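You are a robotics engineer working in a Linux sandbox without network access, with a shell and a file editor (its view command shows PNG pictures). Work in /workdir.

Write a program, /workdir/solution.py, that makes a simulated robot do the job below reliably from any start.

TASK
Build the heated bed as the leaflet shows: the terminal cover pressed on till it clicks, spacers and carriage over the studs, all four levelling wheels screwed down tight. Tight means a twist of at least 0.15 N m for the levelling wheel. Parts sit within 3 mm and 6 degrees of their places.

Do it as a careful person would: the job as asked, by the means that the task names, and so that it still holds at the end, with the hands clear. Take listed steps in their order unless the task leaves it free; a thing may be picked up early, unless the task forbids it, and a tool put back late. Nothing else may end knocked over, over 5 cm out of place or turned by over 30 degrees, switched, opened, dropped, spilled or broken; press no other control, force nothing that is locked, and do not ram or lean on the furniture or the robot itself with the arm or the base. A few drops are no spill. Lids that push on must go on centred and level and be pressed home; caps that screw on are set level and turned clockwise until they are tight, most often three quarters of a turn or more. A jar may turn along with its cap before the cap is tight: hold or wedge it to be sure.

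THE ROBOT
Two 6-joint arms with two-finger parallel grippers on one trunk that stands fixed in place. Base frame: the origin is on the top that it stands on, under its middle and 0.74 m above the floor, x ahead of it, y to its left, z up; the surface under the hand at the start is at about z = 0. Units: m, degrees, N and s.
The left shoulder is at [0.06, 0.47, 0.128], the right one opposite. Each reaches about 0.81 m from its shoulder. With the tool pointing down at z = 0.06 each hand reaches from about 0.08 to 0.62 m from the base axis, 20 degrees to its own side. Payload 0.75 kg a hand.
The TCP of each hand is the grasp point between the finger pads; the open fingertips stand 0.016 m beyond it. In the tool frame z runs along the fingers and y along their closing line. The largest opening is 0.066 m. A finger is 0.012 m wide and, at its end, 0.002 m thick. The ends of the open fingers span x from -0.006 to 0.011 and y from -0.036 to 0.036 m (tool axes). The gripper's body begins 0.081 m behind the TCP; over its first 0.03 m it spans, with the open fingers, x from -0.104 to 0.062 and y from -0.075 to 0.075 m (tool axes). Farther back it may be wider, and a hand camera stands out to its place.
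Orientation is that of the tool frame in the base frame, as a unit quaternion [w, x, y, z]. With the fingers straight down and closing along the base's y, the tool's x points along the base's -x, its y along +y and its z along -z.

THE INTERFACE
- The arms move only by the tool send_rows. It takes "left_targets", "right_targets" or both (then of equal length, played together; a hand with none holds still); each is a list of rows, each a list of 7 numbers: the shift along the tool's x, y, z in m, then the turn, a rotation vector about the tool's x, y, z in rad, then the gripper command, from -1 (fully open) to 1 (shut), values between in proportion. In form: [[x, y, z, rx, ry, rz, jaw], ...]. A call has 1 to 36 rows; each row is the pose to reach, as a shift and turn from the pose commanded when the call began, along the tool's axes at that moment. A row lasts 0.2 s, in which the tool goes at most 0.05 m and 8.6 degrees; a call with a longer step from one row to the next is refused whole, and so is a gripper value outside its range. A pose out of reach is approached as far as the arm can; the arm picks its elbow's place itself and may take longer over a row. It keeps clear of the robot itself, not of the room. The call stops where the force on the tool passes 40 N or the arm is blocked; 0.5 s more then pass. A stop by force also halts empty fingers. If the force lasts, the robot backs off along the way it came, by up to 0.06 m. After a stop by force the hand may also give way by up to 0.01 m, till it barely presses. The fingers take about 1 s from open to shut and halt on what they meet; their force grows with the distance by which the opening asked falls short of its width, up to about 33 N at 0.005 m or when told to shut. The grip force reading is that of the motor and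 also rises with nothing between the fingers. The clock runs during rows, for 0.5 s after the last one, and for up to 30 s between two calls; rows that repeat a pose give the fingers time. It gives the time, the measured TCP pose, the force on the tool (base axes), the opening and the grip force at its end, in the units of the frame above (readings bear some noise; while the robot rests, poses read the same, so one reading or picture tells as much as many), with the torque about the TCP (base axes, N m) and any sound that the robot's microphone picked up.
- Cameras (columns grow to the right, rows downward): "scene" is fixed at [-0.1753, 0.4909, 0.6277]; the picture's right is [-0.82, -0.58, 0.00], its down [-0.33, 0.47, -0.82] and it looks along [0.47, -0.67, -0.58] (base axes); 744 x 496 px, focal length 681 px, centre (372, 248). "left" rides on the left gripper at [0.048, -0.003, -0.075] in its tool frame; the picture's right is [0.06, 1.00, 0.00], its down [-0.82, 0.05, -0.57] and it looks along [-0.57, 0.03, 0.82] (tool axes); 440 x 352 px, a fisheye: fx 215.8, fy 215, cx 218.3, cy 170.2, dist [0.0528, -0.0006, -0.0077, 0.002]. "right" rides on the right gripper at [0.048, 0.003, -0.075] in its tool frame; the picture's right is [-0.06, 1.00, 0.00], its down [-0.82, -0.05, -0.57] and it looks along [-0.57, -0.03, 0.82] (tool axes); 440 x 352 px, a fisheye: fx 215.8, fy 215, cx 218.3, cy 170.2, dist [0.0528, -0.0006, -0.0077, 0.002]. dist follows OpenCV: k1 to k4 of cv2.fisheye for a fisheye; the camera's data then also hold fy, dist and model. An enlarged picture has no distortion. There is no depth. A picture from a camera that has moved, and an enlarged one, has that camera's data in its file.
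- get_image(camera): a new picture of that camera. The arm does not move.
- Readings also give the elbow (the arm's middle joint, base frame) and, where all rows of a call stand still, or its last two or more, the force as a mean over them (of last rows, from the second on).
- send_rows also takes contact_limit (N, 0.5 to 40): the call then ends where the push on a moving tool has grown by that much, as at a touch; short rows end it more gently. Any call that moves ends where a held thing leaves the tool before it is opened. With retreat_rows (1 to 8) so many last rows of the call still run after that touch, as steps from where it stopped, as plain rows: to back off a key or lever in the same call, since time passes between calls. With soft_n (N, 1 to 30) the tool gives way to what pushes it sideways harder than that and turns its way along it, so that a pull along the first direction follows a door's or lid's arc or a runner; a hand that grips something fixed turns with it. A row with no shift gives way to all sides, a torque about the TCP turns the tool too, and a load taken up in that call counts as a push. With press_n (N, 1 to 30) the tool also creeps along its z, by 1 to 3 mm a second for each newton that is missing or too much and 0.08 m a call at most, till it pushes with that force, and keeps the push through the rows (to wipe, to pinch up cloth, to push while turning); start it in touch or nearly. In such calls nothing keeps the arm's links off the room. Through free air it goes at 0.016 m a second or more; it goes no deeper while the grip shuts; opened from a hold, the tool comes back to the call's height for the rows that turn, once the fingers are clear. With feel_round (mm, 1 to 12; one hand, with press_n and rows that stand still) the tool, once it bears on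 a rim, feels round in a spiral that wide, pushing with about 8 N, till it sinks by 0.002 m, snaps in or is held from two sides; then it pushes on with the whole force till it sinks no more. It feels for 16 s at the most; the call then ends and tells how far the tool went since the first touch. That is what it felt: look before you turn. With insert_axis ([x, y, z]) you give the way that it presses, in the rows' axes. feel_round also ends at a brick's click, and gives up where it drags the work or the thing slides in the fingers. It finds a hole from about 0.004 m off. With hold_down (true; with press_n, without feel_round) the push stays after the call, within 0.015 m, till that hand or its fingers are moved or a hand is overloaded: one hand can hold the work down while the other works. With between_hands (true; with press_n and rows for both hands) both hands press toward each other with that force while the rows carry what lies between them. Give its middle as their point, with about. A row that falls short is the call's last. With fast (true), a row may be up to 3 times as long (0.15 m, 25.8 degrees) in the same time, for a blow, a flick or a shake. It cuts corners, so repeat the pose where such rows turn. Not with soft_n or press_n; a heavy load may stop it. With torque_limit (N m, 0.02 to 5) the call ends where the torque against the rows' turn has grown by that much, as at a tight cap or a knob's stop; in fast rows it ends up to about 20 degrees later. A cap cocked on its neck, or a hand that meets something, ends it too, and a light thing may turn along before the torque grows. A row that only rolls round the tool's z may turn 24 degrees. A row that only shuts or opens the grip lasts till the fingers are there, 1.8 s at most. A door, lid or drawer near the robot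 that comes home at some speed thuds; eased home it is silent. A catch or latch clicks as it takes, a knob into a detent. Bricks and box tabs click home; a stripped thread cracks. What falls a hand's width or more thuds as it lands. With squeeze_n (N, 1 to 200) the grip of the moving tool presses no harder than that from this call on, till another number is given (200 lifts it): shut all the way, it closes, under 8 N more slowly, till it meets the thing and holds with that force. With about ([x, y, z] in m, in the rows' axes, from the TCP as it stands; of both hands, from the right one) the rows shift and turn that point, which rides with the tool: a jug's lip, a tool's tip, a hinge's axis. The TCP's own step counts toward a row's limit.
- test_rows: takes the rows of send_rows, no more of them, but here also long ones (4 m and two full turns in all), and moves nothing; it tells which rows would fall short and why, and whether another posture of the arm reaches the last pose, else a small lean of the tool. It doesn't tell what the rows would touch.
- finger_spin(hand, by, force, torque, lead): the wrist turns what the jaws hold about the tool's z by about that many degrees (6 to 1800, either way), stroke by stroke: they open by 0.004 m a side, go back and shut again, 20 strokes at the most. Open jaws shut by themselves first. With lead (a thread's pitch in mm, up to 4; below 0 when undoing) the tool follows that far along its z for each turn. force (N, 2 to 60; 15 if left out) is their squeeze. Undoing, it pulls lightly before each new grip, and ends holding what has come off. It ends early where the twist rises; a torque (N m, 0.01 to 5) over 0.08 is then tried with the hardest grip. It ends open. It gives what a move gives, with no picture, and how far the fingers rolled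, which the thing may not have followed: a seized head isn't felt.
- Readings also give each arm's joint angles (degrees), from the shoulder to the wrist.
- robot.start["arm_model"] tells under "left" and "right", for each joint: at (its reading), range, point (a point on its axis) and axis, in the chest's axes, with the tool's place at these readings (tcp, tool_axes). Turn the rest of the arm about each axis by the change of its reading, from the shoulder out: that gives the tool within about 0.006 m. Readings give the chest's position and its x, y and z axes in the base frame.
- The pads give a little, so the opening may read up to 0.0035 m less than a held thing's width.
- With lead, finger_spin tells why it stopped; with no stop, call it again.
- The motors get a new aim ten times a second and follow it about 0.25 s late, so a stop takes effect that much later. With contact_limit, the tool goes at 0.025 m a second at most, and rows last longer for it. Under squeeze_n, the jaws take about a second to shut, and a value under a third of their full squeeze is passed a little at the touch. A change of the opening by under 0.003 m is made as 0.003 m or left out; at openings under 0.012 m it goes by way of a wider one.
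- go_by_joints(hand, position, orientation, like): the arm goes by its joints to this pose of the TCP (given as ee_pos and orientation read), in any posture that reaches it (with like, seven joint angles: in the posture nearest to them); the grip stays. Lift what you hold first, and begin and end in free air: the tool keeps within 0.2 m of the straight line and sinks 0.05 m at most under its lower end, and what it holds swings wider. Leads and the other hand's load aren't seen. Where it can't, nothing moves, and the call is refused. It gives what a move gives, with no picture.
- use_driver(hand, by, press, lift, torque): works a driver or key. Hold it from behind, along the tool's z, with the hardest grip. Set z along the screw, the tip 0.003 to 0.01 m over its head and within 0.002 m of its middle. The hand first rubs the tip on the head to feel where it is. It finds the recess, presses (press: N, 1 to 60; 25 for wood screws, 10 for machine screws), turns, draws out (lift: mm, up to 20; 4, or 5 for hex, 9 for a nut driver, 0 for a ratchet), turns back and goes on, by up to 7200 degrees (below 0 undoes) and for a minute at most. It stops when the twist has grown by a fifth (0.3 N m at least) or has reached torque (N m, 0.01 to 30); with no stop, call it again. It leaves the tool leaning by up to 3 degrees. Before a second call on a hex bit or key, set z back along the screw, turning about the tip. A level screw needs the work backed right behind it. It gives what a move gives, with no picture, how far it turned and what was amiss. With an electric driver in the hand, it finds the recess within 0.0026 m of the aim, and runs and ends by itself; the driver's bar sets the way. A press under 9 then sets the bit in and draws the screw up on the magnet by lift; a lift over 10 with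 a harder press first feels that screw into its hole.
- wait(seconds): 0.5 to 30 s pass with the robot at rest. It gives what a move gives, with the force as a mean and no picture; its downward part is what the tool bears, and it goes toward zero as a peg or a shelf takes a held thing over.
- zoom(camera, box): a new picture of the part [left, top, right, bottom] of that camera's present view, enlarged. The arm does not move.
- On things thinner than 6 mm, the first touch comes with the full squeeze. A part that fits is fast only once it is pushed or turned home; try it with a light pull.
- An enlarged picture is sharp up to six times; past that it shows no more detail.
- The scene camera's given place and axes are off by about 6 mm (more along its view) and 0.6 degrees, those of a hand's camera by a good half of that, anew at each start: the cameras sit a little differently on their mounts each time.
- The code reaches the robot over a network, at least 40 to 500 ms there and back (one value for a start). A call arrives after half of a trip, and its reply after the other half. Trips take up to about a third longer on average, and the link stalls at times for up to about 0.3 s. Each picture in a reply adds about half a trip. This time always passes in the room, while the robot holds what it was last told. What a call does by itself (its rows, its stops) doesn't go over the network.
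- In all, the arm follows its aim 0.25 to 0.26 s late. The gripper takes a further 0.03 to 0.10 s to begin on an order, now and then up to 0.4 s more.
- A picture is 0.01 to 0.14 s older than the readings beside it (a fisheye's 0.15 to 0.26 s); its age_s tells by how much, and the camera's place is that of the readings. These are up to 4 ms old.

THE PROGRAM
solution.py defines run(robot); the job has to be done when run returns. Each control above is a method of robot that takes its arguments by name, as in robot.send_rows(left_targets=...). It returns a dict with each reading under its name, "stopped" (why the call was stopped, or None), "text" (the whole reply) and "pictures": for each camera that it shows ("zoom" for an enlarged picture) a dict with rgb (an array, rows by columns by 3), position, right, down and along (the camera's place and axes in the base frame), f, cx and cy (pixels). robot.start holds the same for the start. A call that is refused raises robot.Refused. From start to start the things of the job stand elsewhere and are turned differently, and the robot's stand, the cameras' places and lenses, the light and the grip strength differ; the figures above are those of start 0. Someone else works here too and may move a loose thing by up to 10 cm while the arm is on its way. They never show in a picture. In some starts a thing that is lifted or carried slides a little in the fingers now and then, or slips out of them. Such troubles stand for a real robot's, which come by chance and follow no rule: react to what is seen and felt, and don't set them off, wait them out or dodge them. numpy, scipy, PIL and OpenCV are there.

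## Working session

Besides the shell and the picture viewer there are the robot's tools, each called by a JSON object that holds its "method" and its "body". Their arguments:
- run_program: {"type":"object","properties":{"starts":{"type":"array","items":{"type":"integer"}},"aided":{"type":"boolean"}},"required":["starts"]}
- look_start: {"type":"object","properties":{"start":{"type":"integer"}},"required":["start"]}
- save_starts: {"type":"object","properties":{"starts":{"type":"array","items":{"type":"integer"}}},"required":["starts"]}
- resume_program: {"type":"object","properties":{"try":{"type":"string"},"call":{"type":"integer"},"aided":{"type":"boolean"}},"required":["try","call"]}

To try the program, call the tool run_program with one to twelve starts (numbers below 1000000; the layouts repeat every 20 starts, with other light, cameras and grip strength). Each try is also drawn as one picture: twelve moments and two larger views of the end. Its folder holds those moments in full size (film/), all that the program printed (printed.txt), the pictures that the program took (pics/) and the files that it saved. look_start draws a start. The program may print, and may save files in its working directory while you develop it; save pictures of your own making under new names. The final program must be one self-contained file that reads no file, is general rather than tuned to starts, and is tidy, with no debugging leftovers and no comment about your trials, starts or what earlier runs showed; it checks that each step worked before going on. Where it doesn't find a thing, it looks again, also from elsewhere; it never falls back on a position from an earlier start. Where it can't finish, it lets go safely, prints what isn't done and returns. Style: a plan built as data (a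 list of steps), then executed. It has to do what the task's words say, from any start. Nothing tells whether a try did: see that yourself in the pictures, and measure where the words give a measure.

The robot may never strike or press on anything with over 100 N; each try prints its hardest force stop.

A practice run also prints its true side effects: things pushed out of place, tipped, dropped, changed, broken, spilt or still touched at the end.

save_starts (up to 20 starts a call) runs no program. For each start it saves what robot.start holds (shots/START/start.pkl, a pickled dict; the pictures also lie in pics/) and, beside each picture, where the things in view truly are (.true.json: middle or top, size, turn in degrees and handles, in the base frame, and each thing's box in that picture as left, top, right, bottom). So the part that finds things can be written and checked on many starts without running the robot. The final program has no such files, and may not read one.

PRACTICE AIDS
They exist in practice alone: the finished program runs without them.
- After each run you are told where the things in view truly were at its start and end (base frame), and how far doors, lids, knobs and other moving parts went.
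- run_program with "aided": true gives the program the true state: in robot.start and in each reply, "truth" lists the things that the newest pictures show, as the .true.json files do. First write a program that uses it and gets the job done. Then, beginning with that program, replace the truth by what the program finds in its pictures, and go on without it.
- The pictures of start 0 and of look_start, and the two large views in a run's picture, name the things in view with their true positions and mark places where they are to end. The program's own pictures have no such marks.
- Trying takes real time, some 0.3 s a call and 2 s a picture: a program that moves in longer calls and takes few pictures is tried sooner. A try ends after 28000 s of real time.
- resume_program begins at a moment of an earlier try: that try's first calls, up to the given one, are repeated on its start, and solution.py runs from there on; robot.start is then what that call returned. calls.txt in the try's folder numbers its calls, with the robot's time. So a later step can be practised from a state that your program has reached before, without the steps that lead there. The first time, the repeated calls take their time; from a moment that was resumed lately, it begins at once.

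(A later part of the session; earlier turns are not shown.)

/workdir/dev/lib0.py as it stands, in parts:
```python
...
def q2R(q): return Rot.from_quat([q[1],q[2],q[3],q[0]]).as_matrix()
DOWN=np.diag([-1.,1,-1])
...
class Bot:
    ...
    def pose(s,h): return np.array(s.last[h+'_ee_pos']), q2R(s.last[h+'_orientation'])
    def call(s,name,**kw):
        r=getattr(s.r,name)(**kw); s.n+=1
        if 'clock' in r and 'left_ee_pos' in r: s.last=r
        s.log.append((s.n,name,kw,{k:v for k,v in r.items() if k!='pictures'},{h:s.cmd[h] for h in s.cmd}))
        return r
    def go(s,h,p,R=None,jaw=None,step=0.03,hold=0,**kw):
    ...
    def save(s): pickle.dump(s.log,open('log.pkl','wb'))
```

```bash
cd /workdir; ls runs; cat runs/003*/printed.txt; ls runs/003*/pics
```

```text
002_start3
003_start19
a cmd [0. 0. 0.] meas [ 1.7 -1.9  2.2] rot [-0.11  0.    0.34] F [-2.7, -4.6, 0.9] [56.4, 28.8, 0.0, 72.8, 0.0, 78.5, 56.0]
w cmd [0. 0. 0.] meas [ 1.8 -1.5  1.7] rot [0.   0.   0.34] F [-2.4, -5.2, -0.1] [56.4, 28.9, 0.0, 72.8, 0.0, 78.4, 56.0]
w cmd [0. 0. 0.] meas [ 1.7 -1.3  1.5] rot [0.   0.   0.34] F [-1.6, -4.6, -0.2] [56.4, 28.9, 0.0, 72.7, 0.0, 78.4, 56.0]
x cmd [1. 0. 0.] meas [ 1.7 -1.2  1.3] rot [0.   0.   0.34] F [-4.3, -6.2, 0.3] [56.4, 28.9, 0.0, 72.7, 0.0, 78.4, 56.0]
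x cmd [2. 0. 0.] meas [ 1.6 -1.4  1. ] rot [-0.11  0.    0.34] F [-5.4, -8.1, -1.5] [56.4, 29.0, 0.0, 72.7, 0.0, 78.5, 56.0]
x cmd [3. 0. 0.] meas [ 2.2 -0.6  1. ] rot [-0.11  0.    0.34] F [-4.6, -7.3, -1.5] [56.4, 29.2, 0.0, 72.4, 0.0, 78.5, 56.0]
x cmd [4. 0. 0.] meas [ 2.3 -0.4  0.8] rot [-0.11  0.    0.34] F [-5.1, -7.5, -1.6] [56.4, 29.2, 0.0, 72.4, 0.0, 78.6, 56.0]
x cmd [5. 0. 0.] meas [ 2.4 -0.3  0.9] rot [-0.11  0.    0.34] F [-4.5, -6.5, -1.1] [56.4, 29.2, 0.0, 72.3, 0.0, 78.6, 56.0]
x cmd [6. 0. 0.] meas [3.  0.2 0.7] rot [-0.11  0.    0.34] F [-5.8, -7.5, -0.9] [56.4, 29.4, 0.0, 72.1, 0.0, 78.6, 56.0]
x cmd [7. 0. 0.] meas [3.6 0.4 0.6] rot [-0.11  0.    0.34] F [-4.6, -7.3, -1.7] [56.3, 29.5, 0.0, 71.9, 0.0, 78.7, 56.0]
x cmd [8. 0. 0.] meas [4.8 0.2 1.2] rot [-0.11  0.    0.34] F [-4.4, -6.3, -1.4] [56.2, 29.6, 0.0, 71.6, 0.0, 78.9, 55.9]
x cmd [7. 0. 0.] meas [ 5.3 -0.1  1. ] rot [-0.11  0.    0.23] F [-6.2, -7.4, -1.2] [56.1, 29.7, 0.0, 71.6, 0.0, 78.9, 55.8]
x cmd [6. 0. 0.] meas [ 5.6 -0.1  1.1] rot [-0.11  0.    0.23] F [-2.2, -3.7, 0.6] [56.1, 29.7, 0.0, 71.6, 0.0, 78.9, 55.8]
x cmd [5. 0. 0.] meas [5.7 0.  1.1] rot [-0.11  0.    0.23] F [-0.4, -1.8, 0.2] [56.1, 29.7, 0.0, 71.5, 0.0, 78.9, 55.8]
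x cmd [4. 0. 0.] meas [5.9 0.3 1. ] rot [0.   0.   0.23] F [1.2, 1.0, 2.5] [56.1, 29.7, 0.0, 71.6, 0.0, 78.8, 55.8]
x cmd [3. 0. 0.] meas [ 5.4  0.2 -0.2] rot [-0.11  0.    0.23] F [3.6, 4.3, 1.0] [56.1, 29.7, 0.0, 71.8, 0.0, 78.6, 55.9]
x cmd [2. 0. 0.] meas [ 5.2  0.1 -1. ] rot [-0.11  0.    0.34] F [3.4, 4.4, 1.7] [56.2, 29.7, 0.0, 71.9, 0.0, 78.5, 55.9]
x cmd [1. 0. 0.] meas [ 3.1  0.7 -1.6] rot [-0.23  0.11  0.34] F [4.6, 5.0, 1.0] [56.4, 29.7, 0.0, 72.1, 0.0, 78.5, 56.0]
x cmd [0. 0. 0.] meas [ 2.9  0.7 -1.7] rot [-0.23  0.11  0.34] F [3.8, 5.4, 2.1] [56.4, 29.7, 0.0, 72.1, 0.0, 78.5, 56.1]
x cmd [-1.  0.  0.] meas [ 2.1  1.  -2.1] rot [-0.34  0.11  0.34] F [3.6, 5.3, 1.5] [56.5, 29.7, 0.0, 72.2, 0.0, 78.5, 56.2]
x cmd [-2.  0.  0.] meas [ 0.5  0.4 -4.4] rot [-0.57  0.23  0.34] F [4.9, 6.4, 0.7] [56.6, 29.7, 0.0, 72.7, 0.0, 78.2, 56.3]
x cmd [-3.  0.  0.] meas [-0.3  0.2 -4.8] rot [-0.57  0.34  0.34] F [5.2, 8.3, -1.1] [56.7, 29.6, 0.0, 72.8, 0.0, 78.2, 56.4]
x cmd [-4.  0.  0.] meas [-1.2  0.2 -5.6] rot [-0.57  0.34  0.34] F [5.3, 8.2, 0.5] [56.8, 29.6, 0.0, 73.0, 0.0, 78.1, 56.5]
x cmd [-3.  0.  0.] meas [-1.3  0.2 -5.5] rot [-0.57  0.34  0.34] F [3.0, 5.0, -1.2] [56.8, 29.6, 0.0, 73.0, 0.0, 78.1, 56.5]
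x cmd [-2.  0.  0.] meas [-1.4  0.2 -5.5] rot [-0.57  0.34  0.34] F [4.5, 5.6, -0.6] [56.8, 29.6, 0.0, 73.0, 0.0, 78.1, 56.5]
x cmd [-1.  0.  0.] meas [-1.5  0.  -5.3] rot [-0.69  0.34  0.34] F [0.3, 0.8, -2.1] [56.8, 29.6, 0.0, 73.0, 0.0, 78.2, 56.5]
x cmd [0. 0. 0.] meas [-1.5 -0.1 -5.2] rot [-0.69  0.34  0.34] F [0.6, 0.2, -1.7] [56.8, 29.6, 0.0, 73.0, 0.0, 78.2, 56.5]
y cmd [0. 1. 0.] meas [-1.5 -0.1 -4.4] rot [-0.69  0.34  0.34] F [-3.0, -3.3, -2.2] [56.8, 29.6, 0.0, 72.8, 0.0, 78.4, 56.5]
y cmd [0. 2. 0.] meas [-1.1  0.5 -3.1] rot [-0.57  0.34  0.34] F [-2.7, -4.5, -1.8] [56.8, 29.6, 0.0, 72.6, 0.0, 78.5, 56.5]
y cmd [0. 3. 0.] meas [-0.8  1.2 -2.5] rot [-0.46  0.11  0.34] F [-3.7, -5.9, -1.3] [56.8, 29.6, 0.0, 72.4, 0.0, 78.6, 56.5]
y cmd [0. 4. 0.] meas [ 0.   2.1 -0.7] rot [-0.34  0.11  0.34] F [-4.0, -6.9, -1.5] [56.8, 29.6, 0.0, 72.1, 0.0, 78.7, 56.5]
y cmd [0. 5. 0.] meas [0.1 2.8 1. ] rot [-0.23  0.11  0.34] F [-4.5, -7.7, -1.4] [56.8, 29.6, 0.0, 71.7, 0.0, 78.9, 56.5]
y cmd [0. 6. 0.] meas [0.9 3.3 0.9] rot [-0.23  0.    0.34] F [-5.0, -7.5, -1.6] [56.8, 29.7, 0.0, 71.5, 0.0, 79.0, 56.5]
y cmd [0. 7. 0.] meas [1.  4.5 1.6] rot [-0.23  0.    0.23] F [-4.9, -8.0, -0.9] [56.8, 29.9, 0.0, 71.0, 0.0, 79.3, 56.5]
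y cmd [0. 8. 0.] meas [1.5 6.  1.7] rot [-0.23  0.    0.23] F [-4.5, -8.6, -2.1] [56.9, 30.2, 0.0, 70.6, 0.0, 79.4, 56.6]
y cmd [0. 7. 0.] meas [1.5 6.1 1.7] rot [-0.11  0.    0.23] F [-3.0, -4.9, 0.4] [56.9, 30.2, 0.0, 70.5, 0.0, 79.4, 56.6]
y cmd [0. 6. 0.] meas [1.8 6.5 1.6] rot [0.   0.   0.23] F [0.6, 1.0, 1.2] [56.9, 30.2, 0.0, 70.5, 0.0, 79.3, 56.6]
y cmd [0. 5. 0.] meas [1.3 6.1 1. ] rot [-0.11  0.    0.34] F [3.1, 3.7, 1.4] [56.9, 30.2, 0.0, 70.7, 0.0, 79.1, 56.6]
y cmd [0. 4. 0.] meas [ 1.   5.3 -0.5] rot [-0.23  0.11  0.34] F [3.5, 5.6, 1.0] [56.9, 30.2, 0.0, 71.0, 0.0, 79.0, 56.6]
y cmd [0. 3. 0.] meas [ 0.9  5.4 -1.5] rot [-0.23  0.11  0.23] F [2.9, 5.5, 1.2] [56.9, 30.2, 0.0, 71.1, 0.0, 78.9, 56.6]
y cmd [0. 2. 0.] meas [ 0.   4.1 -4.1] rot [-0.46  0.23  0.23] F [4.4, 6.9, 0.9] [56.9, 30.2, 0.0, 71.6, 0.0, 78.7, 56.6]
y cmd [0. 1. 0.] meas [-0.4  3.4 -4.9] rot [-0.46  0.34  0.23] F [4.9, 7.2, 0.4] [56.9, 30.2, 0.0, 71.9, 0.0, 78.6, 56.6]
y cmd [0. 0. 0.] meas [-0.7  2.7 -6. ] rot [-0.57  0.34  0.23] F [4.5, 7.5, 1.3] [56.9, 30.2, 0.0, 72.1, 0.0, 78.5, 56.6]
y cmd [ 0. -1.  0.] meas [-1.3  1.8 -7.2] rot [-0.69  0.34  0.23] F [5.8, 9.0, 0.6] [56.9, 30.0, 0.0, 72.5, 0.0, 78.3, 56.6]
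y cmd [ 0. -2.  0.] meas [-0.8  0.6 -6.9] rot [-0.69  0.34  0.23] F [5.4, 9.4, -0.7] [56.8, 29.9, 0.0, 72.7, 0.0, 78.2, 56.5]
y cmd [ 0. -3.  0.] meas [-1.6 -0.8 -6.8] rot [-0.69  0.34  0.23] F [5.4, 9.0, 0.1] [56.8, 29.6, 0.0, 73.2, 0.0, 78.0, 56.5]
y cmd [ 0. -4.  0.] meas [-1.  -1.3 -6.9] rot [-0.69  0.34  0.23] F [5.5, 9.4, 0.4] [56.7, 29.5, 0.0, 73.4, 0.0, 78.0, 56.4]
y cmd [ 0. -3.  0.] meas [-1.  -1.4 -6.8] rot [-0.69  0.34  0.23] F [1.7, 3.2, -2.6] [56.7, 29.5, 0.0, 73.4, 0.0, 78.0, 56.4]
y cmd [ 0. -2.  0.] meas [-1.1 -1.6 -6.7] rot [-0.8   0.46  0.23] F [1.0, 0.6, -1.8] [56.6, 29.5, 0.0, 73.4, 0.0, 78.1, 56.4]
y cmd [ 0. -1.  0.] meas [-1.4 -1.9 -6. ] rot [-0.8   0.46  0.23] F [-2.2, -3.4, -3.1] [56.6, 29.5, 0.0, 73.3, 0.0, 78.2, 56.4]
y cmd [0. 0. 0.] meas [-0.4 -0.6 -3.7] rot [-0.57  0.34  0.23] F [-3.0, -4.3, -0.9] [56.6, 29.5, 0.0, 72.9, 0.0, 78.4, 56.4]
z cmd [0. 0. 1.] meas [-0.6 -0.8 -3.5] rot [-0.69  0.34  0.23] F [-1.9, -2.7, -1.4] [56.6, 29.5, 0.0, 72.8, 0.0, 78.5, 56.4]
z cmd [0. 0. 2.] meas [-0.8 -1.1 -3.4] rot [-0.8   0.34  0.23] F [-1.7, -1.4, -2.6] [56.6, 29.4, 0.0, 72.8, 0.0, 78.6, 56.4]
z cmd [0. 0. 3.] meas [-0.7 -0.9 -1.6] rot [-0.69  0.34  0.23] F [-2.6, -4.9, -2.1] [56.6, 29.4, 0.0, 72.4, 0.0, 79.0, 56.4]
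z cmd [0. 0. 4.] meas [-0.6 -0.8 -1.3] rot [-0.69  0.34  0.23] F [-1.5, -2.8, -2.6] [56.6, 29.4, 0.0, 72.4, 0.0, 79.0, 56.4]
z cmd [0. 0. 5.] meas [-0.9 -1.1 -1.1] rot [-0.8   0.46  0.23] F [-1.5, -2.6, -2.0] [56.6, 29.4, 0.0, 72.4, 0.0, 79.1, 56.4]
z cmd [0. 0. 6.] meas [-1.  -1.3 -0.9] rot [-0.92  0.46  0.23] F [-1.2, -2.6, -2.9] [56.7, 29.4, 0.0, 72.3, 0.0, 79.3, 56.4]
z cmd [0. 0. 7.] meas [-1.2 -1.6 -0.7] rot [-1.03  0.57  0.23] F [-0.1, -0.7, -2.6] [56.7, 29.4, 0.0, 72.3, 0.0, 79.4, 56.4]
z cmd [0. 0. 8.] meas [-0.7 -1.2  0.7] rot [-0.92  0.46  0.23] F [-2.1, -3.0, -2.4] [56.7, 29.4, 0.0, 72.1, 0.0, 79.6, 56.4]
z cmd [0. 0. 7.] meas [-0.7 -1.   0.9] rot [-0.8   0.46  0.23] F [1.5, 1.1, -0.9] [56.7, 29.4, 0.0, 72.0, 0.0, 79.6, 56.4]
z cmd [0. 0. 6.] meas [-0.4 -0.7  1. ] rot [-0.69  0.34  0.23] F [1.6, 1.3, -1.0] [56.7, 29.4, 0.0, 72.0, 0.0, 79.4, 56.4]
z cmd [0. 0. 5.] meas [-0.1 -0.2  1.3] rot [-0.57  0.34  0.23] F [0.2, 0.6, -0.6] [56.7, 29.4, 0.0, 72.0, 0.0, 79.4, 56.4]
z cmd [0. 0. 4.] meas [0.3 0.2 1.4] rot [-0.46  0.23  0.23] F [2.1, 3.6, -0.2] [56.7, 29.4, 0.0, 72.0, 0.0, 79.1, 56.4]
z cmd [0. 0. 3.] meas [0.4 0.4 1.4] rot [-0.34  0.23  0.23] F [0.1, 0.9, -0.4] [56.7, 29.4, 0.0, 72.0, 0.0, 79.1, 56.4]
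z cmd [0. 0. 2.] meas [0.8 1.2 1.4] rot [-0.23  0.11  0.23] F [2.5, 4.2, 0.8] [56.7, 29.4, 0.0, 72.0, 0.0, 78.8, 56.4]
z cmd [0. 0. 1.] meas [1.1 1.6 1.3] rot [-0.11  0.    0.23] F [3.2, 4.2, 1.6] [56.7, 29.4, 0.0, 72.1, 0.0, 78.7, 56.4]
z cmd [0. 0. 0.] meas [1.  1.7 0.1] rot [-0.11  0.    0.23] F [3.5, 3.7, 0.8] [56.7, 29.4, 0.0, 72.3, 0.0, 78.4, 56.4]
z cmd [ 0.  0. -1.] meas [1.1 1.9 0. ] rot [ 0.   -0.11  0.23] F [1.5, 1.9, 1.8] [56.7, 29.4, 0.0, 72.3, 0.0, 78.3, 56.4]
z cmd [ 0.  0. -2.] meas [ 0.9  1.5 -1. ] rot [ 0.   -0.11  0.23] F [1.7, 2.8, 1.0] [56.7, 29.4, 0.0, 72.5, 0.0, 78.1, 56.4]
z cmd [ 0.  0. -3.] meas [ 1.   1.6 -1.2] rot [ 0.11 -0.11  0.23] F [1.4, 1.1, 1.0] [56.7, 29.4, 0.0, 72.5, 0.0, 78.0, 56.4]
z cmd [ 0.  0. -4.] meas [ 1.   1.6 -1.3] rot [ 0.11 -0.11  0.23] F [0.1, 2.1, 1.9] [56.7, 29.4, 0.0, 72.6, 0.0, 78.0, 56.4]
z cmd [ 0.  0. -3.] meas [ 0.9  1.6 -1.4] rot [ 0.11 -0.11  0.23] F [0.7, 0.8, 0.3] [56.7, 29.4, 0.0, 72.6, 0.0, 78.0, 56.4]
z cmd [ 0.  0. -2.] meas [ 0.7  1.2 -1.5] rot [0.   0.   0.23] F [-0.9, -2.1, 0.3] [56.7, 29.4, 0.0, 72.6, 0.0, 78.1, 56.4]
z cmd [ 0.  0. -1.] meas [ 0.6  1.  -1.6] rot [-0.11  0.    0.23] F [0.0, 0.7, -0.1] [56.7, 29.4, 0.0, 72.6, 0.0, 78.2, 56.4]
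z cmd [0. 0. 0.] meas [ 0.4  0.7 -1.6] rot [-0.23  0.11  0.23] F [0.1, 0.5, -0.9] [56.7, 29.4, 0.0, 72.6, 0.0, 78.3, 56.4]
clock: 82.2
left_ee_pos: [0.2762, 0.0602, 0.0484]
left_orientation: [-0.005, 0.486, 0.874, 0.02]
left_wrist_force: [0.2, 0.1, 2.3]
left_torque: [0.05, 0.0, 0.04]
left_finger_gap: 0.066
left_gripper_force: 0.1
left_joint angles: [62.8, 28.0, 0.0, 85.0, -1.6, 68.8, 5.3]
left_elbow: [0.1482, 0.298, 0.3651]
right_ee_pos: [0.3141, -0.1232, 0.0932]
right_orientation: [-0.008, 0.011, 1.0, -0.028]
right_wrist_force: [-1.1, -2.4, -0.9]
right_torque: [-0.14, -0.01, 0.04]
right_finger_gap: 0.066
right_gripper_force: 0.1
right_joint angles: [54.3, 19.7, 0.0, 89.4, -1.1, 74.1, 55.8]
right_elbow: [0.1521, -0.3431, 0.3901]
left joints allow a turn about the tool's z of: [180.0, -170.0]
chest position: [-0.0001, 0.0001, 0.1281]
chest axes: [[1.0, 0.0, 0.0], [0.0, 1.0, 0.0], [0.0, 0.0, 1.0]]
stops so far: 1
000_left.json
000_left.png
000_right.json
000_right.png
000_scene.json
000_scene.png
089_right.json
089_right.png
090_zoom.json
090_zoom.png
091_zoom.json
091_zoom.png
093_right.json
093_right.png
094_zoom.json
094_zoom.png
099_left.json
099_left.png
100_zoom.json
100_zoom.png
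103_left.json
103_left.png
104_zoom.json
104_zoom.png
109_zoom.json
109_zoom.png
```

```bash
cd /workdir/runs/003_start19; python3 -c "
import pickle
L=pickle.load(open('log.pkl','rb'))
for n,name,kw,r,c in L:
    if r.get('stopped') or n>78: print(n,name,r.get('stopped'),r.get('left_ee_pos'),c['left'][0],r.get('right_ee_pos'),c['right'][0]); 
    if r.get('stopped'): print(r['text'])
"; tail -25 calls.txt; cd pics; python3 -c "
from PIL import Image
import glob
fs=sorted(f for f in glob.glob('*.png') if not f.startswith('000'))
W=Image.new('RGB',(440*4,440*3))
for i,f in enumerate(fs): W.paste(Image.open(f),(440*(i%4),440*(i//4)))
W.save('/tmp/a.png');print(fs)"
```

```text
79 zoom None None [0.3  0.25 0.25] None [ 0.33 -0.06  0.1 ]
80 send_rows None [0.2993, 0.2502, 0.2485] [0.3  0.25 0.25] [0.3882, -0.0607, 0.0807] [ 0.39 -0.06  0.08]
81 get_image None None [0.3  0.25 0.25] None [ 0.39 -0.06  0.08]
82 zoom None None [0.3  0.25 0.25] None [ 0.39 -0.06  0.08]
83 send_rows None [0.2993, 0.2502, 0.2485] [0.3  0.25 0.25] [0.3881, -0.0606, 0.11] [ 0.39 -0.06  0.12]
84 send_rows None [0.2993, 0.2502, 0.2485] [0.3  0.25 0.25] [0.3025, -0.0992, 0.0953] [ 0.3 -0.1  0.1]
85 send_rows None [0.3999, 0.1236, 0.0904] [0.4  0.12 0.09] [0.3023, -0.1001, 0.095] [ 0.3 -0.1  0.1]
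86 get_image None None [0.4  0.12 0.09] None [ 0.3 -0.1  0.1]
87 zoom None None [0.4  0.12 0.09] None [ 0.3 -0.1  0.1]
88 send_rows None [0.2741, 0.0469, 0.0903] [0.25 0.03 0.1 ] [0.3012, -0.1019, 0.0962] [ 0.3 -0.1  0.1]
89 send_rows None [0.211, 0.0212, 0.0556] [0.21  0.024 0.05 ] [0.301, -0.1041, 0.0937] [ 0.3 -0.1  0.1]
90 get_image None None [0.21  0.024 0.05 ] None [ 0.3 -0.1  0.1]
91 zoom None None [0.21  0.024 0.05 ] None [ 0.3 -0.1  0.1]
92 send_rows None [0.2094, 0.0264, 0.0875] [0.21  0.024 0.1  ] [0.3011, -0.1038, 0.094] [ 0.3 -0.1  0.1]
93 send_rows stopped in row 12 (left hand): the arm was blocked (hand on the other arm); the commanded pose is now the measured one [0.2735, 0.0586, 0.0926] [0.21  0.024 0.1  ] [0.3128, -0.1212, 0.0946] [ 0.3 -0.1  0.1]
clock: 81.2
left_ee_pos: [0.2735, 0.0586, 0.0926]
left_orientation: [-0.01, 0.493, 0.87, 0.024]
left_wrist_force: [0.6, -0.8, 0.5]
left_torque: [0.04, -0.01, -0.05]
left_finger_gap: 0.066
left_gripper_force: 0.1
left_joint angles: [63.2, 25.5, 0.0, 80.2, -1.6, 76.8, 4.6]
left_elbow: [0.142, 0.3071, 0.3728]
right_ee_pos: [0.3128, -0.1212, 0.0946]
right_orientation: [-0.007, 0.009, 1.0, -0.023]
right_wrist_force: [-3.0, -2.9, -1.2]
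right_torque: [0.05, -0.05, -0.01]
right_finger_gap: 0.066
right_gripper_force: 0.0
right_joint angles: [54.5, 19.5, 0.0, 89.3, -0.9, 73.9, 55.8]
right_elbow: [0.151, -0.343, 0.3909]
left joints allow a turn about the tool's z of: [180.0, -170.0]
chest position: [-0.0001, 0.0001, 0.1281]
chest axes: [[1.0, 0.0, 0.0], [0.0, 1.0, 0.0], [0.0, 0.0, 1.0]]
stops so far: 1
stopped in row 12 (left hand): the arm was blocked (hand on the other arm); the commanded pose is now the measured one
94 send_rows None [0.2762, 0.0602, 0.0484] [0.21  0.024 0.05 ] [0.3141, -0.1232, 0.0932] [ 0.3 -0.1  0.1]
95 zoom None None [0.21  0.024 0.05 ] None [ 0.3 -0.1  0.1]
71 63.1 s send_rows
72 63.9 s send_rows
73 64.7 s send_rows
74 65.5 s send_rows
75 66.3 s send_rows
76 67.2 s send_rows
77 67.2 s get_image
78 67.4 s zoom
79 67.5 s zoom
80 68.8 s send_rows
81 68.9 s get_image
82 69.1 s zoom
83 70.1 s send_rows
84 71.5 s send_rows
85 73.7 s send_rows
86 73.8 s get_image
87 74.0 s zoom
88 75.8 s send_rows
89 77.0 s send_rows
90 77.1 s get_image
91 77.3 s zoom
92 78.3 s send_rows
93 81.2 s send_rows
94 82.2 s send_rows
95 82.3 s zoom
['089_right.png', '090_zoom.png', '091_zoom.png', '093_right.png', '094_zoom.png', '099_left.png', '100_zoom.png', '103_left.png', '104_zoom.png', '109_zoom.png']
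```

View /tmp/a.png

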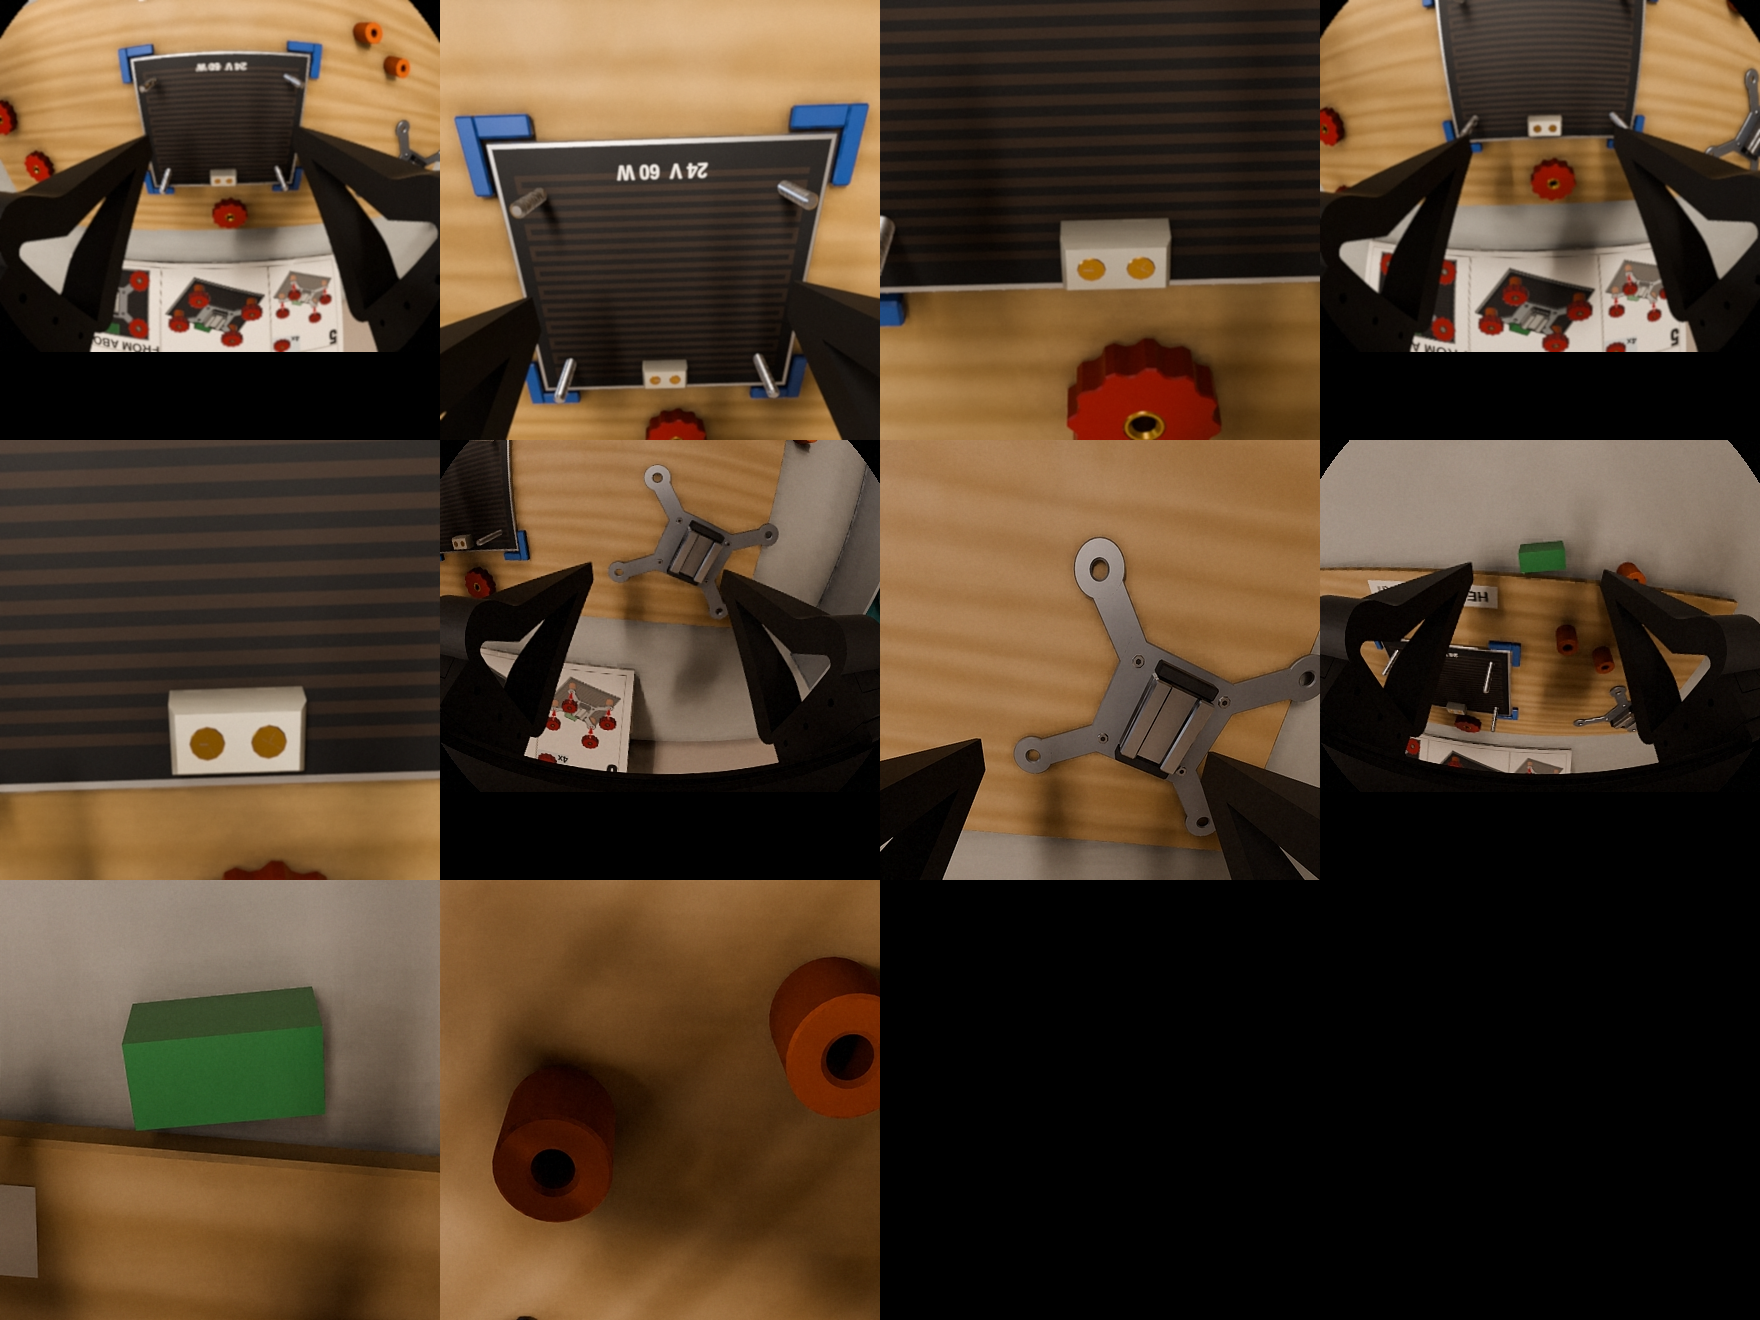

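```bash
cd /workdir; cat > dev/kin0.py <<'E'
import numpy as np
from scipy.spatial.transform import Rotation as Rot
J=[0,1,3,4,5,6]
class Kin:
    def __init__(s,m,chest=(0,0,0.128)):
        s.at=np.radians(np.array(m['at'])[J]); s.pt=np.array(m['point'])[J]+chest
        a=np.array(m['axis'])[J]; s.ax=a/np.linalg.norm(a,axis=1)[:,None]
        s.tcp=np.array(m['tcp'])+chest
        u,_,vt=np.linalg.svd(np.array(m['tool_axes']).T); s.R0=u@vt
    def fk(s,q,jac=False):
        R=np.eye(3); t=np.zeros(3); A=[];P=[]
        for i in range(6):
            A.append(R@s.ax[i]); P.append(R@s.pt[i]+t)
            r=Rot.from_rotvec(s.ax[i]*(q[i]-s.at[i])).as_matrix()
            t=t+R@(s.pt[i]-r@s.pt[i]); R=R@r
        p=R@s.tcp+t
        if jac:
            A=np.array(A);P=np.array(P)
            return p,R@s.R0,np.vstack([np.cross(A,p-P).T,A.T]),P
        return p,R@s.R0
    def ik(s,p,R,q):
        q=np.array(q,float)
        for _ in range(30):
            p1,R1,Jm,_=s.fk(q,True)
            e=np.r_[p-p1,Rot.from_matrix(R@R1.T).as_rotvec()]
            d=np.linalg.solve(Jm,e); m=np.abs(d).max()
            q+=d*min(1,0.4/max(m,1e-9))
            if m<1e-7:break
        return q
E
cat > /tmp/t.py <<'E'
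import sys,pickle; sys.path.insert(0,'/workdir/dev')
from lib0 import *; from kin0 import *
st=pickle.load(open('shots/19/start.pkl','rb'))
K=Kin(st['arm_model']['right'])
L=pickle.load(open('runs/003_start19/log.pkl','rb'))
for n,name,kw,r,c in L[1:77]:
    q=np.radians(np.array(r['right_joint angles'])[J])
    qm=K.ik(np.array(r['right_ee_pos']),q2R(r['right_orientation']),q)
    qc=K.ik(*c['right'],q)
    print(n,(np.degrees(qm-q)).round(2),(np.degrees(qc-qm)).round(2),(K.fk(q)[0]-r['right_ee_pos'])*1e3)
E
python3 /tmp/t.py
```

```text
2 [-0.03  0.01 -0.02 -0.03  0.03 -0.01] [ 0.26  0.16  0.16  0.07 -0.42  0.59] [-0.3116  0.2218 -0.0077]
3 [-0.04 -0.05  0.02  0.03 -0.04 -0.04] [ 0.27  0.13  0.12  0.   -0.25  0.62] [-0.244   0.0741 -0.3642]
4 [-0.02 -0.02  0.1   0.03 -0.06 -0.02] [ 0.25  0.1   0.13  0.   -0.23  0.59] [0.1074 0.2524 0.3484]
5 [-0.01  0.    0.1   0.03 -0.08 -0.01] [ 0.15  0.18 -0.05  0.   -0.13  0.49] [0.1074 0.1524 0.5484]
6 [ 0.01 -0.06  0.1  -0.03 -0.12  0.03] [ 0.03  0.26 -0.25  0.07 -0.11  0.36] [-0.0112  0.0234 -0.0078]
7 [ 0.   -0.05  0.05 -0.03  0.02  0.02] [-0.06  0.17 -0.09  0.07 -0.17  0.27] [ 0.0907  0.2798 -0.1867]
8 [ 0.01  0.   -0.   -0.03 -0.08  0.02] [-0.16  0.23 -0.23  0.07 -0.09  0.17] [-0.2022 -0.2105  0.0141]
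9 [ 0.    0.03  0.03 -0.03 -0.04  0.02] [-0.26  0.32 -0.37  0.07 -0.05  0.07] [-0.0513  0.0671  0.4263]
10 [-0.02 -0.01 -0.   -0.03  0.03 -0.01] [-0.33  0.28 -0.33  0.07 -0.04  0.  ] [-0.2021  0.2431 -0.0674]
11 [ 0.03  0.    0.03 -0.03 -0.01 -0.05] [-0.38  0.29 -0.36  0.07 -0.02 -0.05] [ 0.1961 -0.0104  0.1979]
12 [ 0.   -0.02  0.08 -0.03 -0.04 -0.08] [-0.35  0.32 -0.31  0.07 -0.11 -0.02] [0.0511 0.2176 0.2761]
13 [ 0.04 -0.1   0.1  -0.03 -0.07  0.07] [-0.18  0.19 -0.13  0.07 -0.16  0.03] [ 0.2408 -0.0018 -0.3859]
14 [ 0.01 -0.07  0.02 -0.03 -0.03  0.04] [-0.06  0.04  0.14  0.07 -0.28  0.16] [-0.0592 -0.0018 -0.4859]
15 [ 0.   -0.04  0.07 -0.03 -0.01  0.04] [ 0.04 -0.11  0.39  0.07 -0.38  0.26] [0.0922 0.2723 0.0268]
16 [-0.02 -0.03 -0.02  0.03 -0.02 -0.  ] [ 0.16 -0.23  0.59  0.   -0.35  0.39] [-0.1648 -0.1124 -0.3867]
17 [ 0.05  0.01 -0.06 -0.03  0.07 -0.02] [ 0.19 -0.39  0.62  0.07 -0.32  0.41] [ 0.2198 -0.1842 -0.2133]
18 [-0.04  0.01  0.   -0.03  0.01 -0.12] [ 0.28 -0.5   0.65  0.07 -0.24  0.61] [-0.3546  0.3091  0.0737]
19 [-0.01  0.01 -0.08  0.    0.06 -0.  ] [ 0.15 -0.62  0.73  0.03 -0.36  0.48] [-0.1922 -0.0916 -0.3495]
20 [ 0.01 -0.01 -0.03  0.    0.02 -0.08] [ 0.22 -0.72  0.87  0.03 -0.41  0.56] [ 0.0077 -0.0916 -0.2495]
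21 [ 0.03  0.04 -0.13 -0.06  0.07 -0.05] [ 0.2  -0.88  1.06  0.1  -0.53  0.52] [-0.1611 -0.2963 -0.3599]
22 [ 0.06  0.04 -0.18 -0.09  0.18 -0.01] [ 0.17 -0.99  0.8   0.13 -0.41  0.48] [ 0.0346 -0.2642 -0.6134]
23 [-0.02  0.07 -0.1   0.    0.12 -0.11] [ 0.24 -1.04  0.81  0.03 -0.43  0.58] [-0.1033  0.0699  0.136 ]
24 [-0.03  0.01 -0.03  0.    0.02 -0.12] [ 0.25 -1.09  0.73  0.03 -0.3   0.59] [-0.2348  0.0585 -0.0826]
25 [-0.02 -0.01 -0.02  0.    0.03 -0.11] [ 0.14 -0.96  0.53  0.03 -0.24  0.48] [-0.1348  0.0585 -0.1826]
26 [-0.01 -0.02 -0.    0.    0.02 -0.1 ] [ 0.03 -0.84  0.32  0.03 -0.15  0.37] [-0.0348  0.0585 -0.1826]
27 [ 0.01 -0.   -0.07 -0.06  0.06 -0.06] [-0.09 -0.74  0.19  0.09 -0.22  0.24] [-0.1257 -0.0332 -0.3781]
28 [ 0.01 -0.03 -0.05 -0.06  0.07 -0.07] [-0.18 -0.6  -0.01  0.09 -0.15  0.15] [-0.1257  0.0668 -0.4781]
29 [ 0.01 -0.06  0.06 -0.06 -0.   -0.07] [-0.11 -0.39 -0.21  0.09 -0.16  0.21] [-0.0016  0.2564 -0.2557]
30 [-0.02 -0.04 -0.03  0.    0.07 -0.11] [-0.02 -0.24 -0.21  0.03 -0.22  0.31] [-0.0886  0.1346 -0.537 ]
31 [ 0.05 -0.07  0.1  -0.13 -0.15 -0.02] [-0.03 -0.03 -0.44  0.16  0.02  0.28] [-0.0776 -0.0901 -0.1169]
32 [ 0.    0.03 -0.12 -0.06  0.07 -0.07] [ 0.08  0.05 -0.22  0.1  -0.18  0.41] [-0.3193 -0.1369 -0.3855]
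33 [ 0.01  0.02 -0.04  0.    0.1  -0.08] [ 0.14  0.23 -0.2   0.03 -0.29  0.47] [ 0.1911  0.0957 -0.0366]
34 [ 0.    0.06 -0.05 -0.1   0.01 -0.07] [ 0.21  0.27 -0.28  0.13 -0.18  0.53] [-0.332   0.0189  0.2276]
35 [ 0.07  0.05 -0.02 -0.09 -0.02  0.11] [ 0.2   0.25 -0.12  0.13 -0.33  0.41] [ 0.1739 -0.2553  0.3685]
36 [ 0.02  0.08 -0.18 -0.09  0.12  0.06] [ 0.22  0.11  0.14  0.13 -0.45  0.43] [-0.3384 -0.1918 -0.2737]
37 [-0.    0.02  0.01 -0.03 -0.01  0.03] [ 0.18 -0.02  0.36  0.06 -0.44  0.39] [-0.0947  0.082   0.2399]
38 [-0.03  0.06 -0.04  0.03  0.   -0.01] [ 0.14 -0.23  0.7   0.   -0.47  0.37] [-0.2043 -0.026   0.3397]
39 [ 0.02  0.03 -0.06 -0.03  0.16 -0.07] [ 0.03 -0.38  0.83  0.06 -0.55  0.36] [ 0.1886  0.2097 -0.0889]
40 [-0.02  0.03 -0.08  0.    0.13 -0.11] [ 0.   -0.56  0.84  0.03 -0.54  0.34] [-0.0565  0.1735 -0.1296]
41 [-0.    0.08 -0.06  0.    0.07  0.02] [-0.08 -0.78  1.02  0.03 -0.5   0.15] [-0.0123 -0.012   0.3569]
42 [ 0.02  0.05  0.   -0.03 -0.01  0.05] [-0.16 -0.92  0.75  0.06 -0.34  0.06] [ 0.0304 -0.027   0.398 ]
43 [-0.03 -0.04  0.01  0.07 -0.07 -0.02] [-0.18 -1.01  0.74 -0.04 -0.3   0.06] [-0.1279 -0.1834 -0.3317]
44 [-0.02 -0.08  0.08  0.01 -0.11  0.01] [-0.25 -1.15  0.75  0.03 -0.27 -0.03] [-0.1391  0.0393 -0.2508]
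45 [ 0.01  0.02  0.09 -0.06 -0.12  0.05] [-0.34 -1.22  0.64  0.09 -0.18 -0.13] [-0.0997  0.0793  0.6314]
46 [-0.02 -0.05  0.11 -0.06 -0.08  0.02] [-0.28 -1.23  0.7   0.09 -0.24 -0.07] [-0.1635  0.3786  0.1718]
47 [-0.03 -0.08  0.16 -0.06 -0.09  0.01] [-0.34 -1.06  0.44  0.09 -0.14 -0.13] [-0.1517  0.5742  0.1003]
48 [-0.02  0.    0.   -0.06 -0.12  0.02] [-0.31 -1.22  0.68  0.09 -0.23 -0.1 ] [-0.5141 -0.121   0.0435]
49 [-0.02 -0.02  0.02 -0.06 -0.11  0.01] [-0.24 -1.02  0.38  0.09 -0.12 -0.03] [-0.5141 -0.021  -0.0565]
50 [ 0.06  0.04 -0.1  -0.03  0.01 -0.01] [-0.16 -0.92  0.22  0.06 -0.23  0.06] [ 0.1067 -0.5812 -0.1508]
51 [ 0.07 -0.07  0.06 -0.03 -0.04  0.  ] [-0.1  -0.62 -0.13  0.06 -0.17  0.11] [ 0.4707 -0.1841 -0.3403]
52 [ 0.04 -0.03 -0.08  0.   -0.   -0.03] [-0.01 -0.5   0.11  0.03 -0.28  0.21] [ 0.1059 -0.5208 -0.6071]
53 [ 0.07 -0.02 -0.02 -0.06  0.03  0.01] [-0.04 -0.55  0.03  0.09 -0.25  0.16] [ 0.3675 -0.2273 -0.2956]
54 [ 0.1   0.07 -0.02 -0.12  0.04  0.05] [-0.07 -0.58 -0.09  0.16 -0.19  0.13] [ 0.4058 -0.1726  0.464 ]
55 [ 0.08 -0.04  0.2  -0.06 -0.17  0.02] [-0.05 -0.52 -0.03  0.09 -0.21  0.16] [ 0.5454 -0.0092  0.7126]
56 [ 0.07 -0.02  0.12 -0.06 -0.11  0.01] [-0.04 -0.58 -0.07  0.09 -0.11  0.17] [ 0.4454 -0.1092  0.4126]
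57 [ 0.07 -0.    0.04 -0.03  0.    0.  ] [-0.04 -0.64 -0.13  0.06 -0.16  0.18] [ 0.5535 -0.1002  0.2177]
58 [-0.01  0.01  0.08 -0.09 -0.05  0.04] [-0.06 -0.69 -0.19  0.12 -0.13  0.14] [-0.1933  0.3675  0.536 ]
59 [-0.02  0.05 -0.01 -0.06  0.07  0.02] [-0.05 -0.77 -0.23  0.09 -0.18  0.16] [-0.1847  0.3762  0.3423]
60 [-0.03 -0.   -0.   -0.09 -0.05  0.01] [-0.04 -0.76 -0.16  0.12 -0.1   0.16] [-0.5691  0.1521 -0.0319]
61 [-0.04 -0.05  0.13 -0.03 -0.14 -0.01] [-0.03 -0.67 -0.07  0.06 -0.18  0.19] [-0.3207  0.3303  0.275 ]
62 [-0.04 -0.08  0.17 -0.06 -0.1  -0.  ] [-0.03 -0.6   0.02  0.09 -0.19  0.18] [-0.2379  0.6129  0.1643]
63 [-0.06 -0.04  0.04  0.   -0.11 -0.04] [-0.01 -0.6   0.28  0.03 -0.35  0.21] [-0.5379  0.1129 -0.1357]
64 [-0.06 -0.05  0.03 -0.03  0.05 -0.03] [-0.01 -0.55  0.41  0.06 -0.37  0.21] [-0.3637  0.587  -0.2473]
65 [-0.08 -0.07  0.07  0.03 -0.06 -0.07] [ 0.01 -0.49  0.5  -0.   -0.43  0.24] [-0.4637  0.387  -0.2473]
66 [-0.06  0.   -0.05  0.    0.13 -0.03] [-0.01 -0.51  0.74  0.03 -0.48  0.21] [-0.2895  0.461  -0.2534]
67 [-0.05 -0.01 -0.12 -0.03  0.05 -0.02] [-0.02 -0.46  0.83  0.06 -0.47  0.2 ] [-0.6465 -0.0258 -0.6666]
68 [-0.03  0.05 -0.18 -0.03  0.15 -0.  ] [-0.04 -0.48  0.82  0.06 -0.44  0.18] [-0.4707 -0.0104 -0.4932]
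69 [-0.02 -0.01 -0.05 -0.06  0.03  0.02] [-0.05 -0.37  0.81  0.1  -0.38  0.16] [-0.3792  0.081  -0.3934]
70 [-0.02 -0.06  0.03 -0.06  0.    0.02] [-0.05 -0.27  0.65  0.1  -0.32  0.16] [-0.2968  0.3021 -0.4185]
71 [-0.05 -0.1   0.12  0.   -0.05 -0.03] [-0.02 -0.2   0.68  0.03 -0.33  0.2 ] [-0.2053  0.4934 -0.2181]
72 [-0.05 -0.09  0.03  0.   -0.07 -0.03] [-0.02 -0.16  0.79  0.03 -0.47  0.2 ] [-0.4563  0.1115 -0.6307]
73 [-0.04 -0.1   0.06  0.   -0.09 -0.02] [-0.03 -0.19  0.64  0.03 -0.28  0.19] [-0.3563  0.1115 -0.5307]
74 [-0.06 -0.07  0.03  0.03 -0.04 -0.04] [-0.01 -0.27  0.54  0.   -0.28  0.22] [-0.3477  0.2201 -0.4305]
75 [-0.04 -0.04  0.01 -0.03 -0.04 -0.01] [-0.03 -0.34  0.45  0.06 -0.21  0.18] [-0.4391  0.1288 -0.3297]
76 [-0.05 -0.   -0.06  0.    0.04 -0.03] [-0.02 -0.42  0.4   0.03 -0.23  0.2 ] [-0.4305  0.1374 -0.3283]Traceback (most recent call last):
  File "/tmp/t.py", line 7, in <module>
    q=np.radians(np.array(r['right_joint angles'])[J])
                          ~^^^^^^^^^^^^^^^^^^^^^^
KeyError: 'right_joint angles'
```

```bash
cd /workdir; cat >> dev/lib0.py <<'E'
from kin0 import *
def rows_from(b,h,poses,**kw):
    p0,R0=b.cmd[h]
    rows=[list(R0.T@(p-p0))+list(Rot.from_matrix(R0.T@R).as_rotvec())+[b.jaw[h]] for p,R in poses]
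    b.cmd[h]=poses[-1]
    return b.call('send_rows',**{h+'_targets':rows},**kw)
def qread(b,h): return np.radians(np.array(b.last[h+'_joint angles'])[J])
def dither(b,h,K,amps,db):
    qc=K.ik(*b.cmd[h],qread(b,h))
    return rows_from(b,h,[K.fk(qc+a*np.radians(db)) for a in amps]+[b.cmd[h]])
E
cat > solution.py <<'E'
import sys; sys.path.insert(0,'/workdir/dev')
from lib0 import *
def run(robot):
    b=Bot(robot); t0=time.time()
    try:
        h='right'; K=Kin(robot.start['arm_model'][h])
        b.go('left',[0.3,0.3,0.25],DOWN)
        P=np.array([0.33,-0.06,0.10])
        b.go(h,P,DOWN)
        rng=np.random.default_rng(0)
        db=np.array([0.35,0.75,0.65,0.35,0.3,0.35])
        alt=lambda a,z,n,rep: np.repeat(np.linspace(a,z,n)*(-1)**np.arange(n),rep)
        pats={'1x 2.5-0.5 n16':alt(2.5,.5,16,1),'1x 2-0.5 n30':alt(2,.5,30,1),'2x 1.6-0.5 n16':alt(1.6,.5,16,2),'2x 1.4-.7 n8':alt(1.4,.7,8,2),'1x 3-1 n10':alt(3,1,10,1)}
        for name,amps in pats.items():
            E=[];Q=[]
            for i in range(8):
                d=rng.normal(size=3); d*=0.02/np.linalg.norm(d)
                T=P+rng.uniform(-.003,.003,3)
                b.go(h,T+d,Rot.from_rotvec(rng.normal(size=3)*.03).as_matrix()@DOWN); b.go(h,T,DOWN)
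                dither(b,h,K,amps,db)
                p,R=b.pose(h)
                E.append(np.r_[(p-T)*1e3,np.degrees(Rot.from_matrix(R@DOWN.T).as_rotvec())])
                Q.append(np.degrees(K.ik(T,DOWN,qread(b,h))-K.ik(p,R,qread(b,h))))
            print(name,'mean',np.mean(E,0).round(2),'std',np.std(E,0).round(2),'q',np.mean(Q,0).round(2),np.std(Q,0).round(2),b.last[h+'_wrist_force'],time.time()-t0)
    finally: b.save()
E
```

```text
(no output)
```

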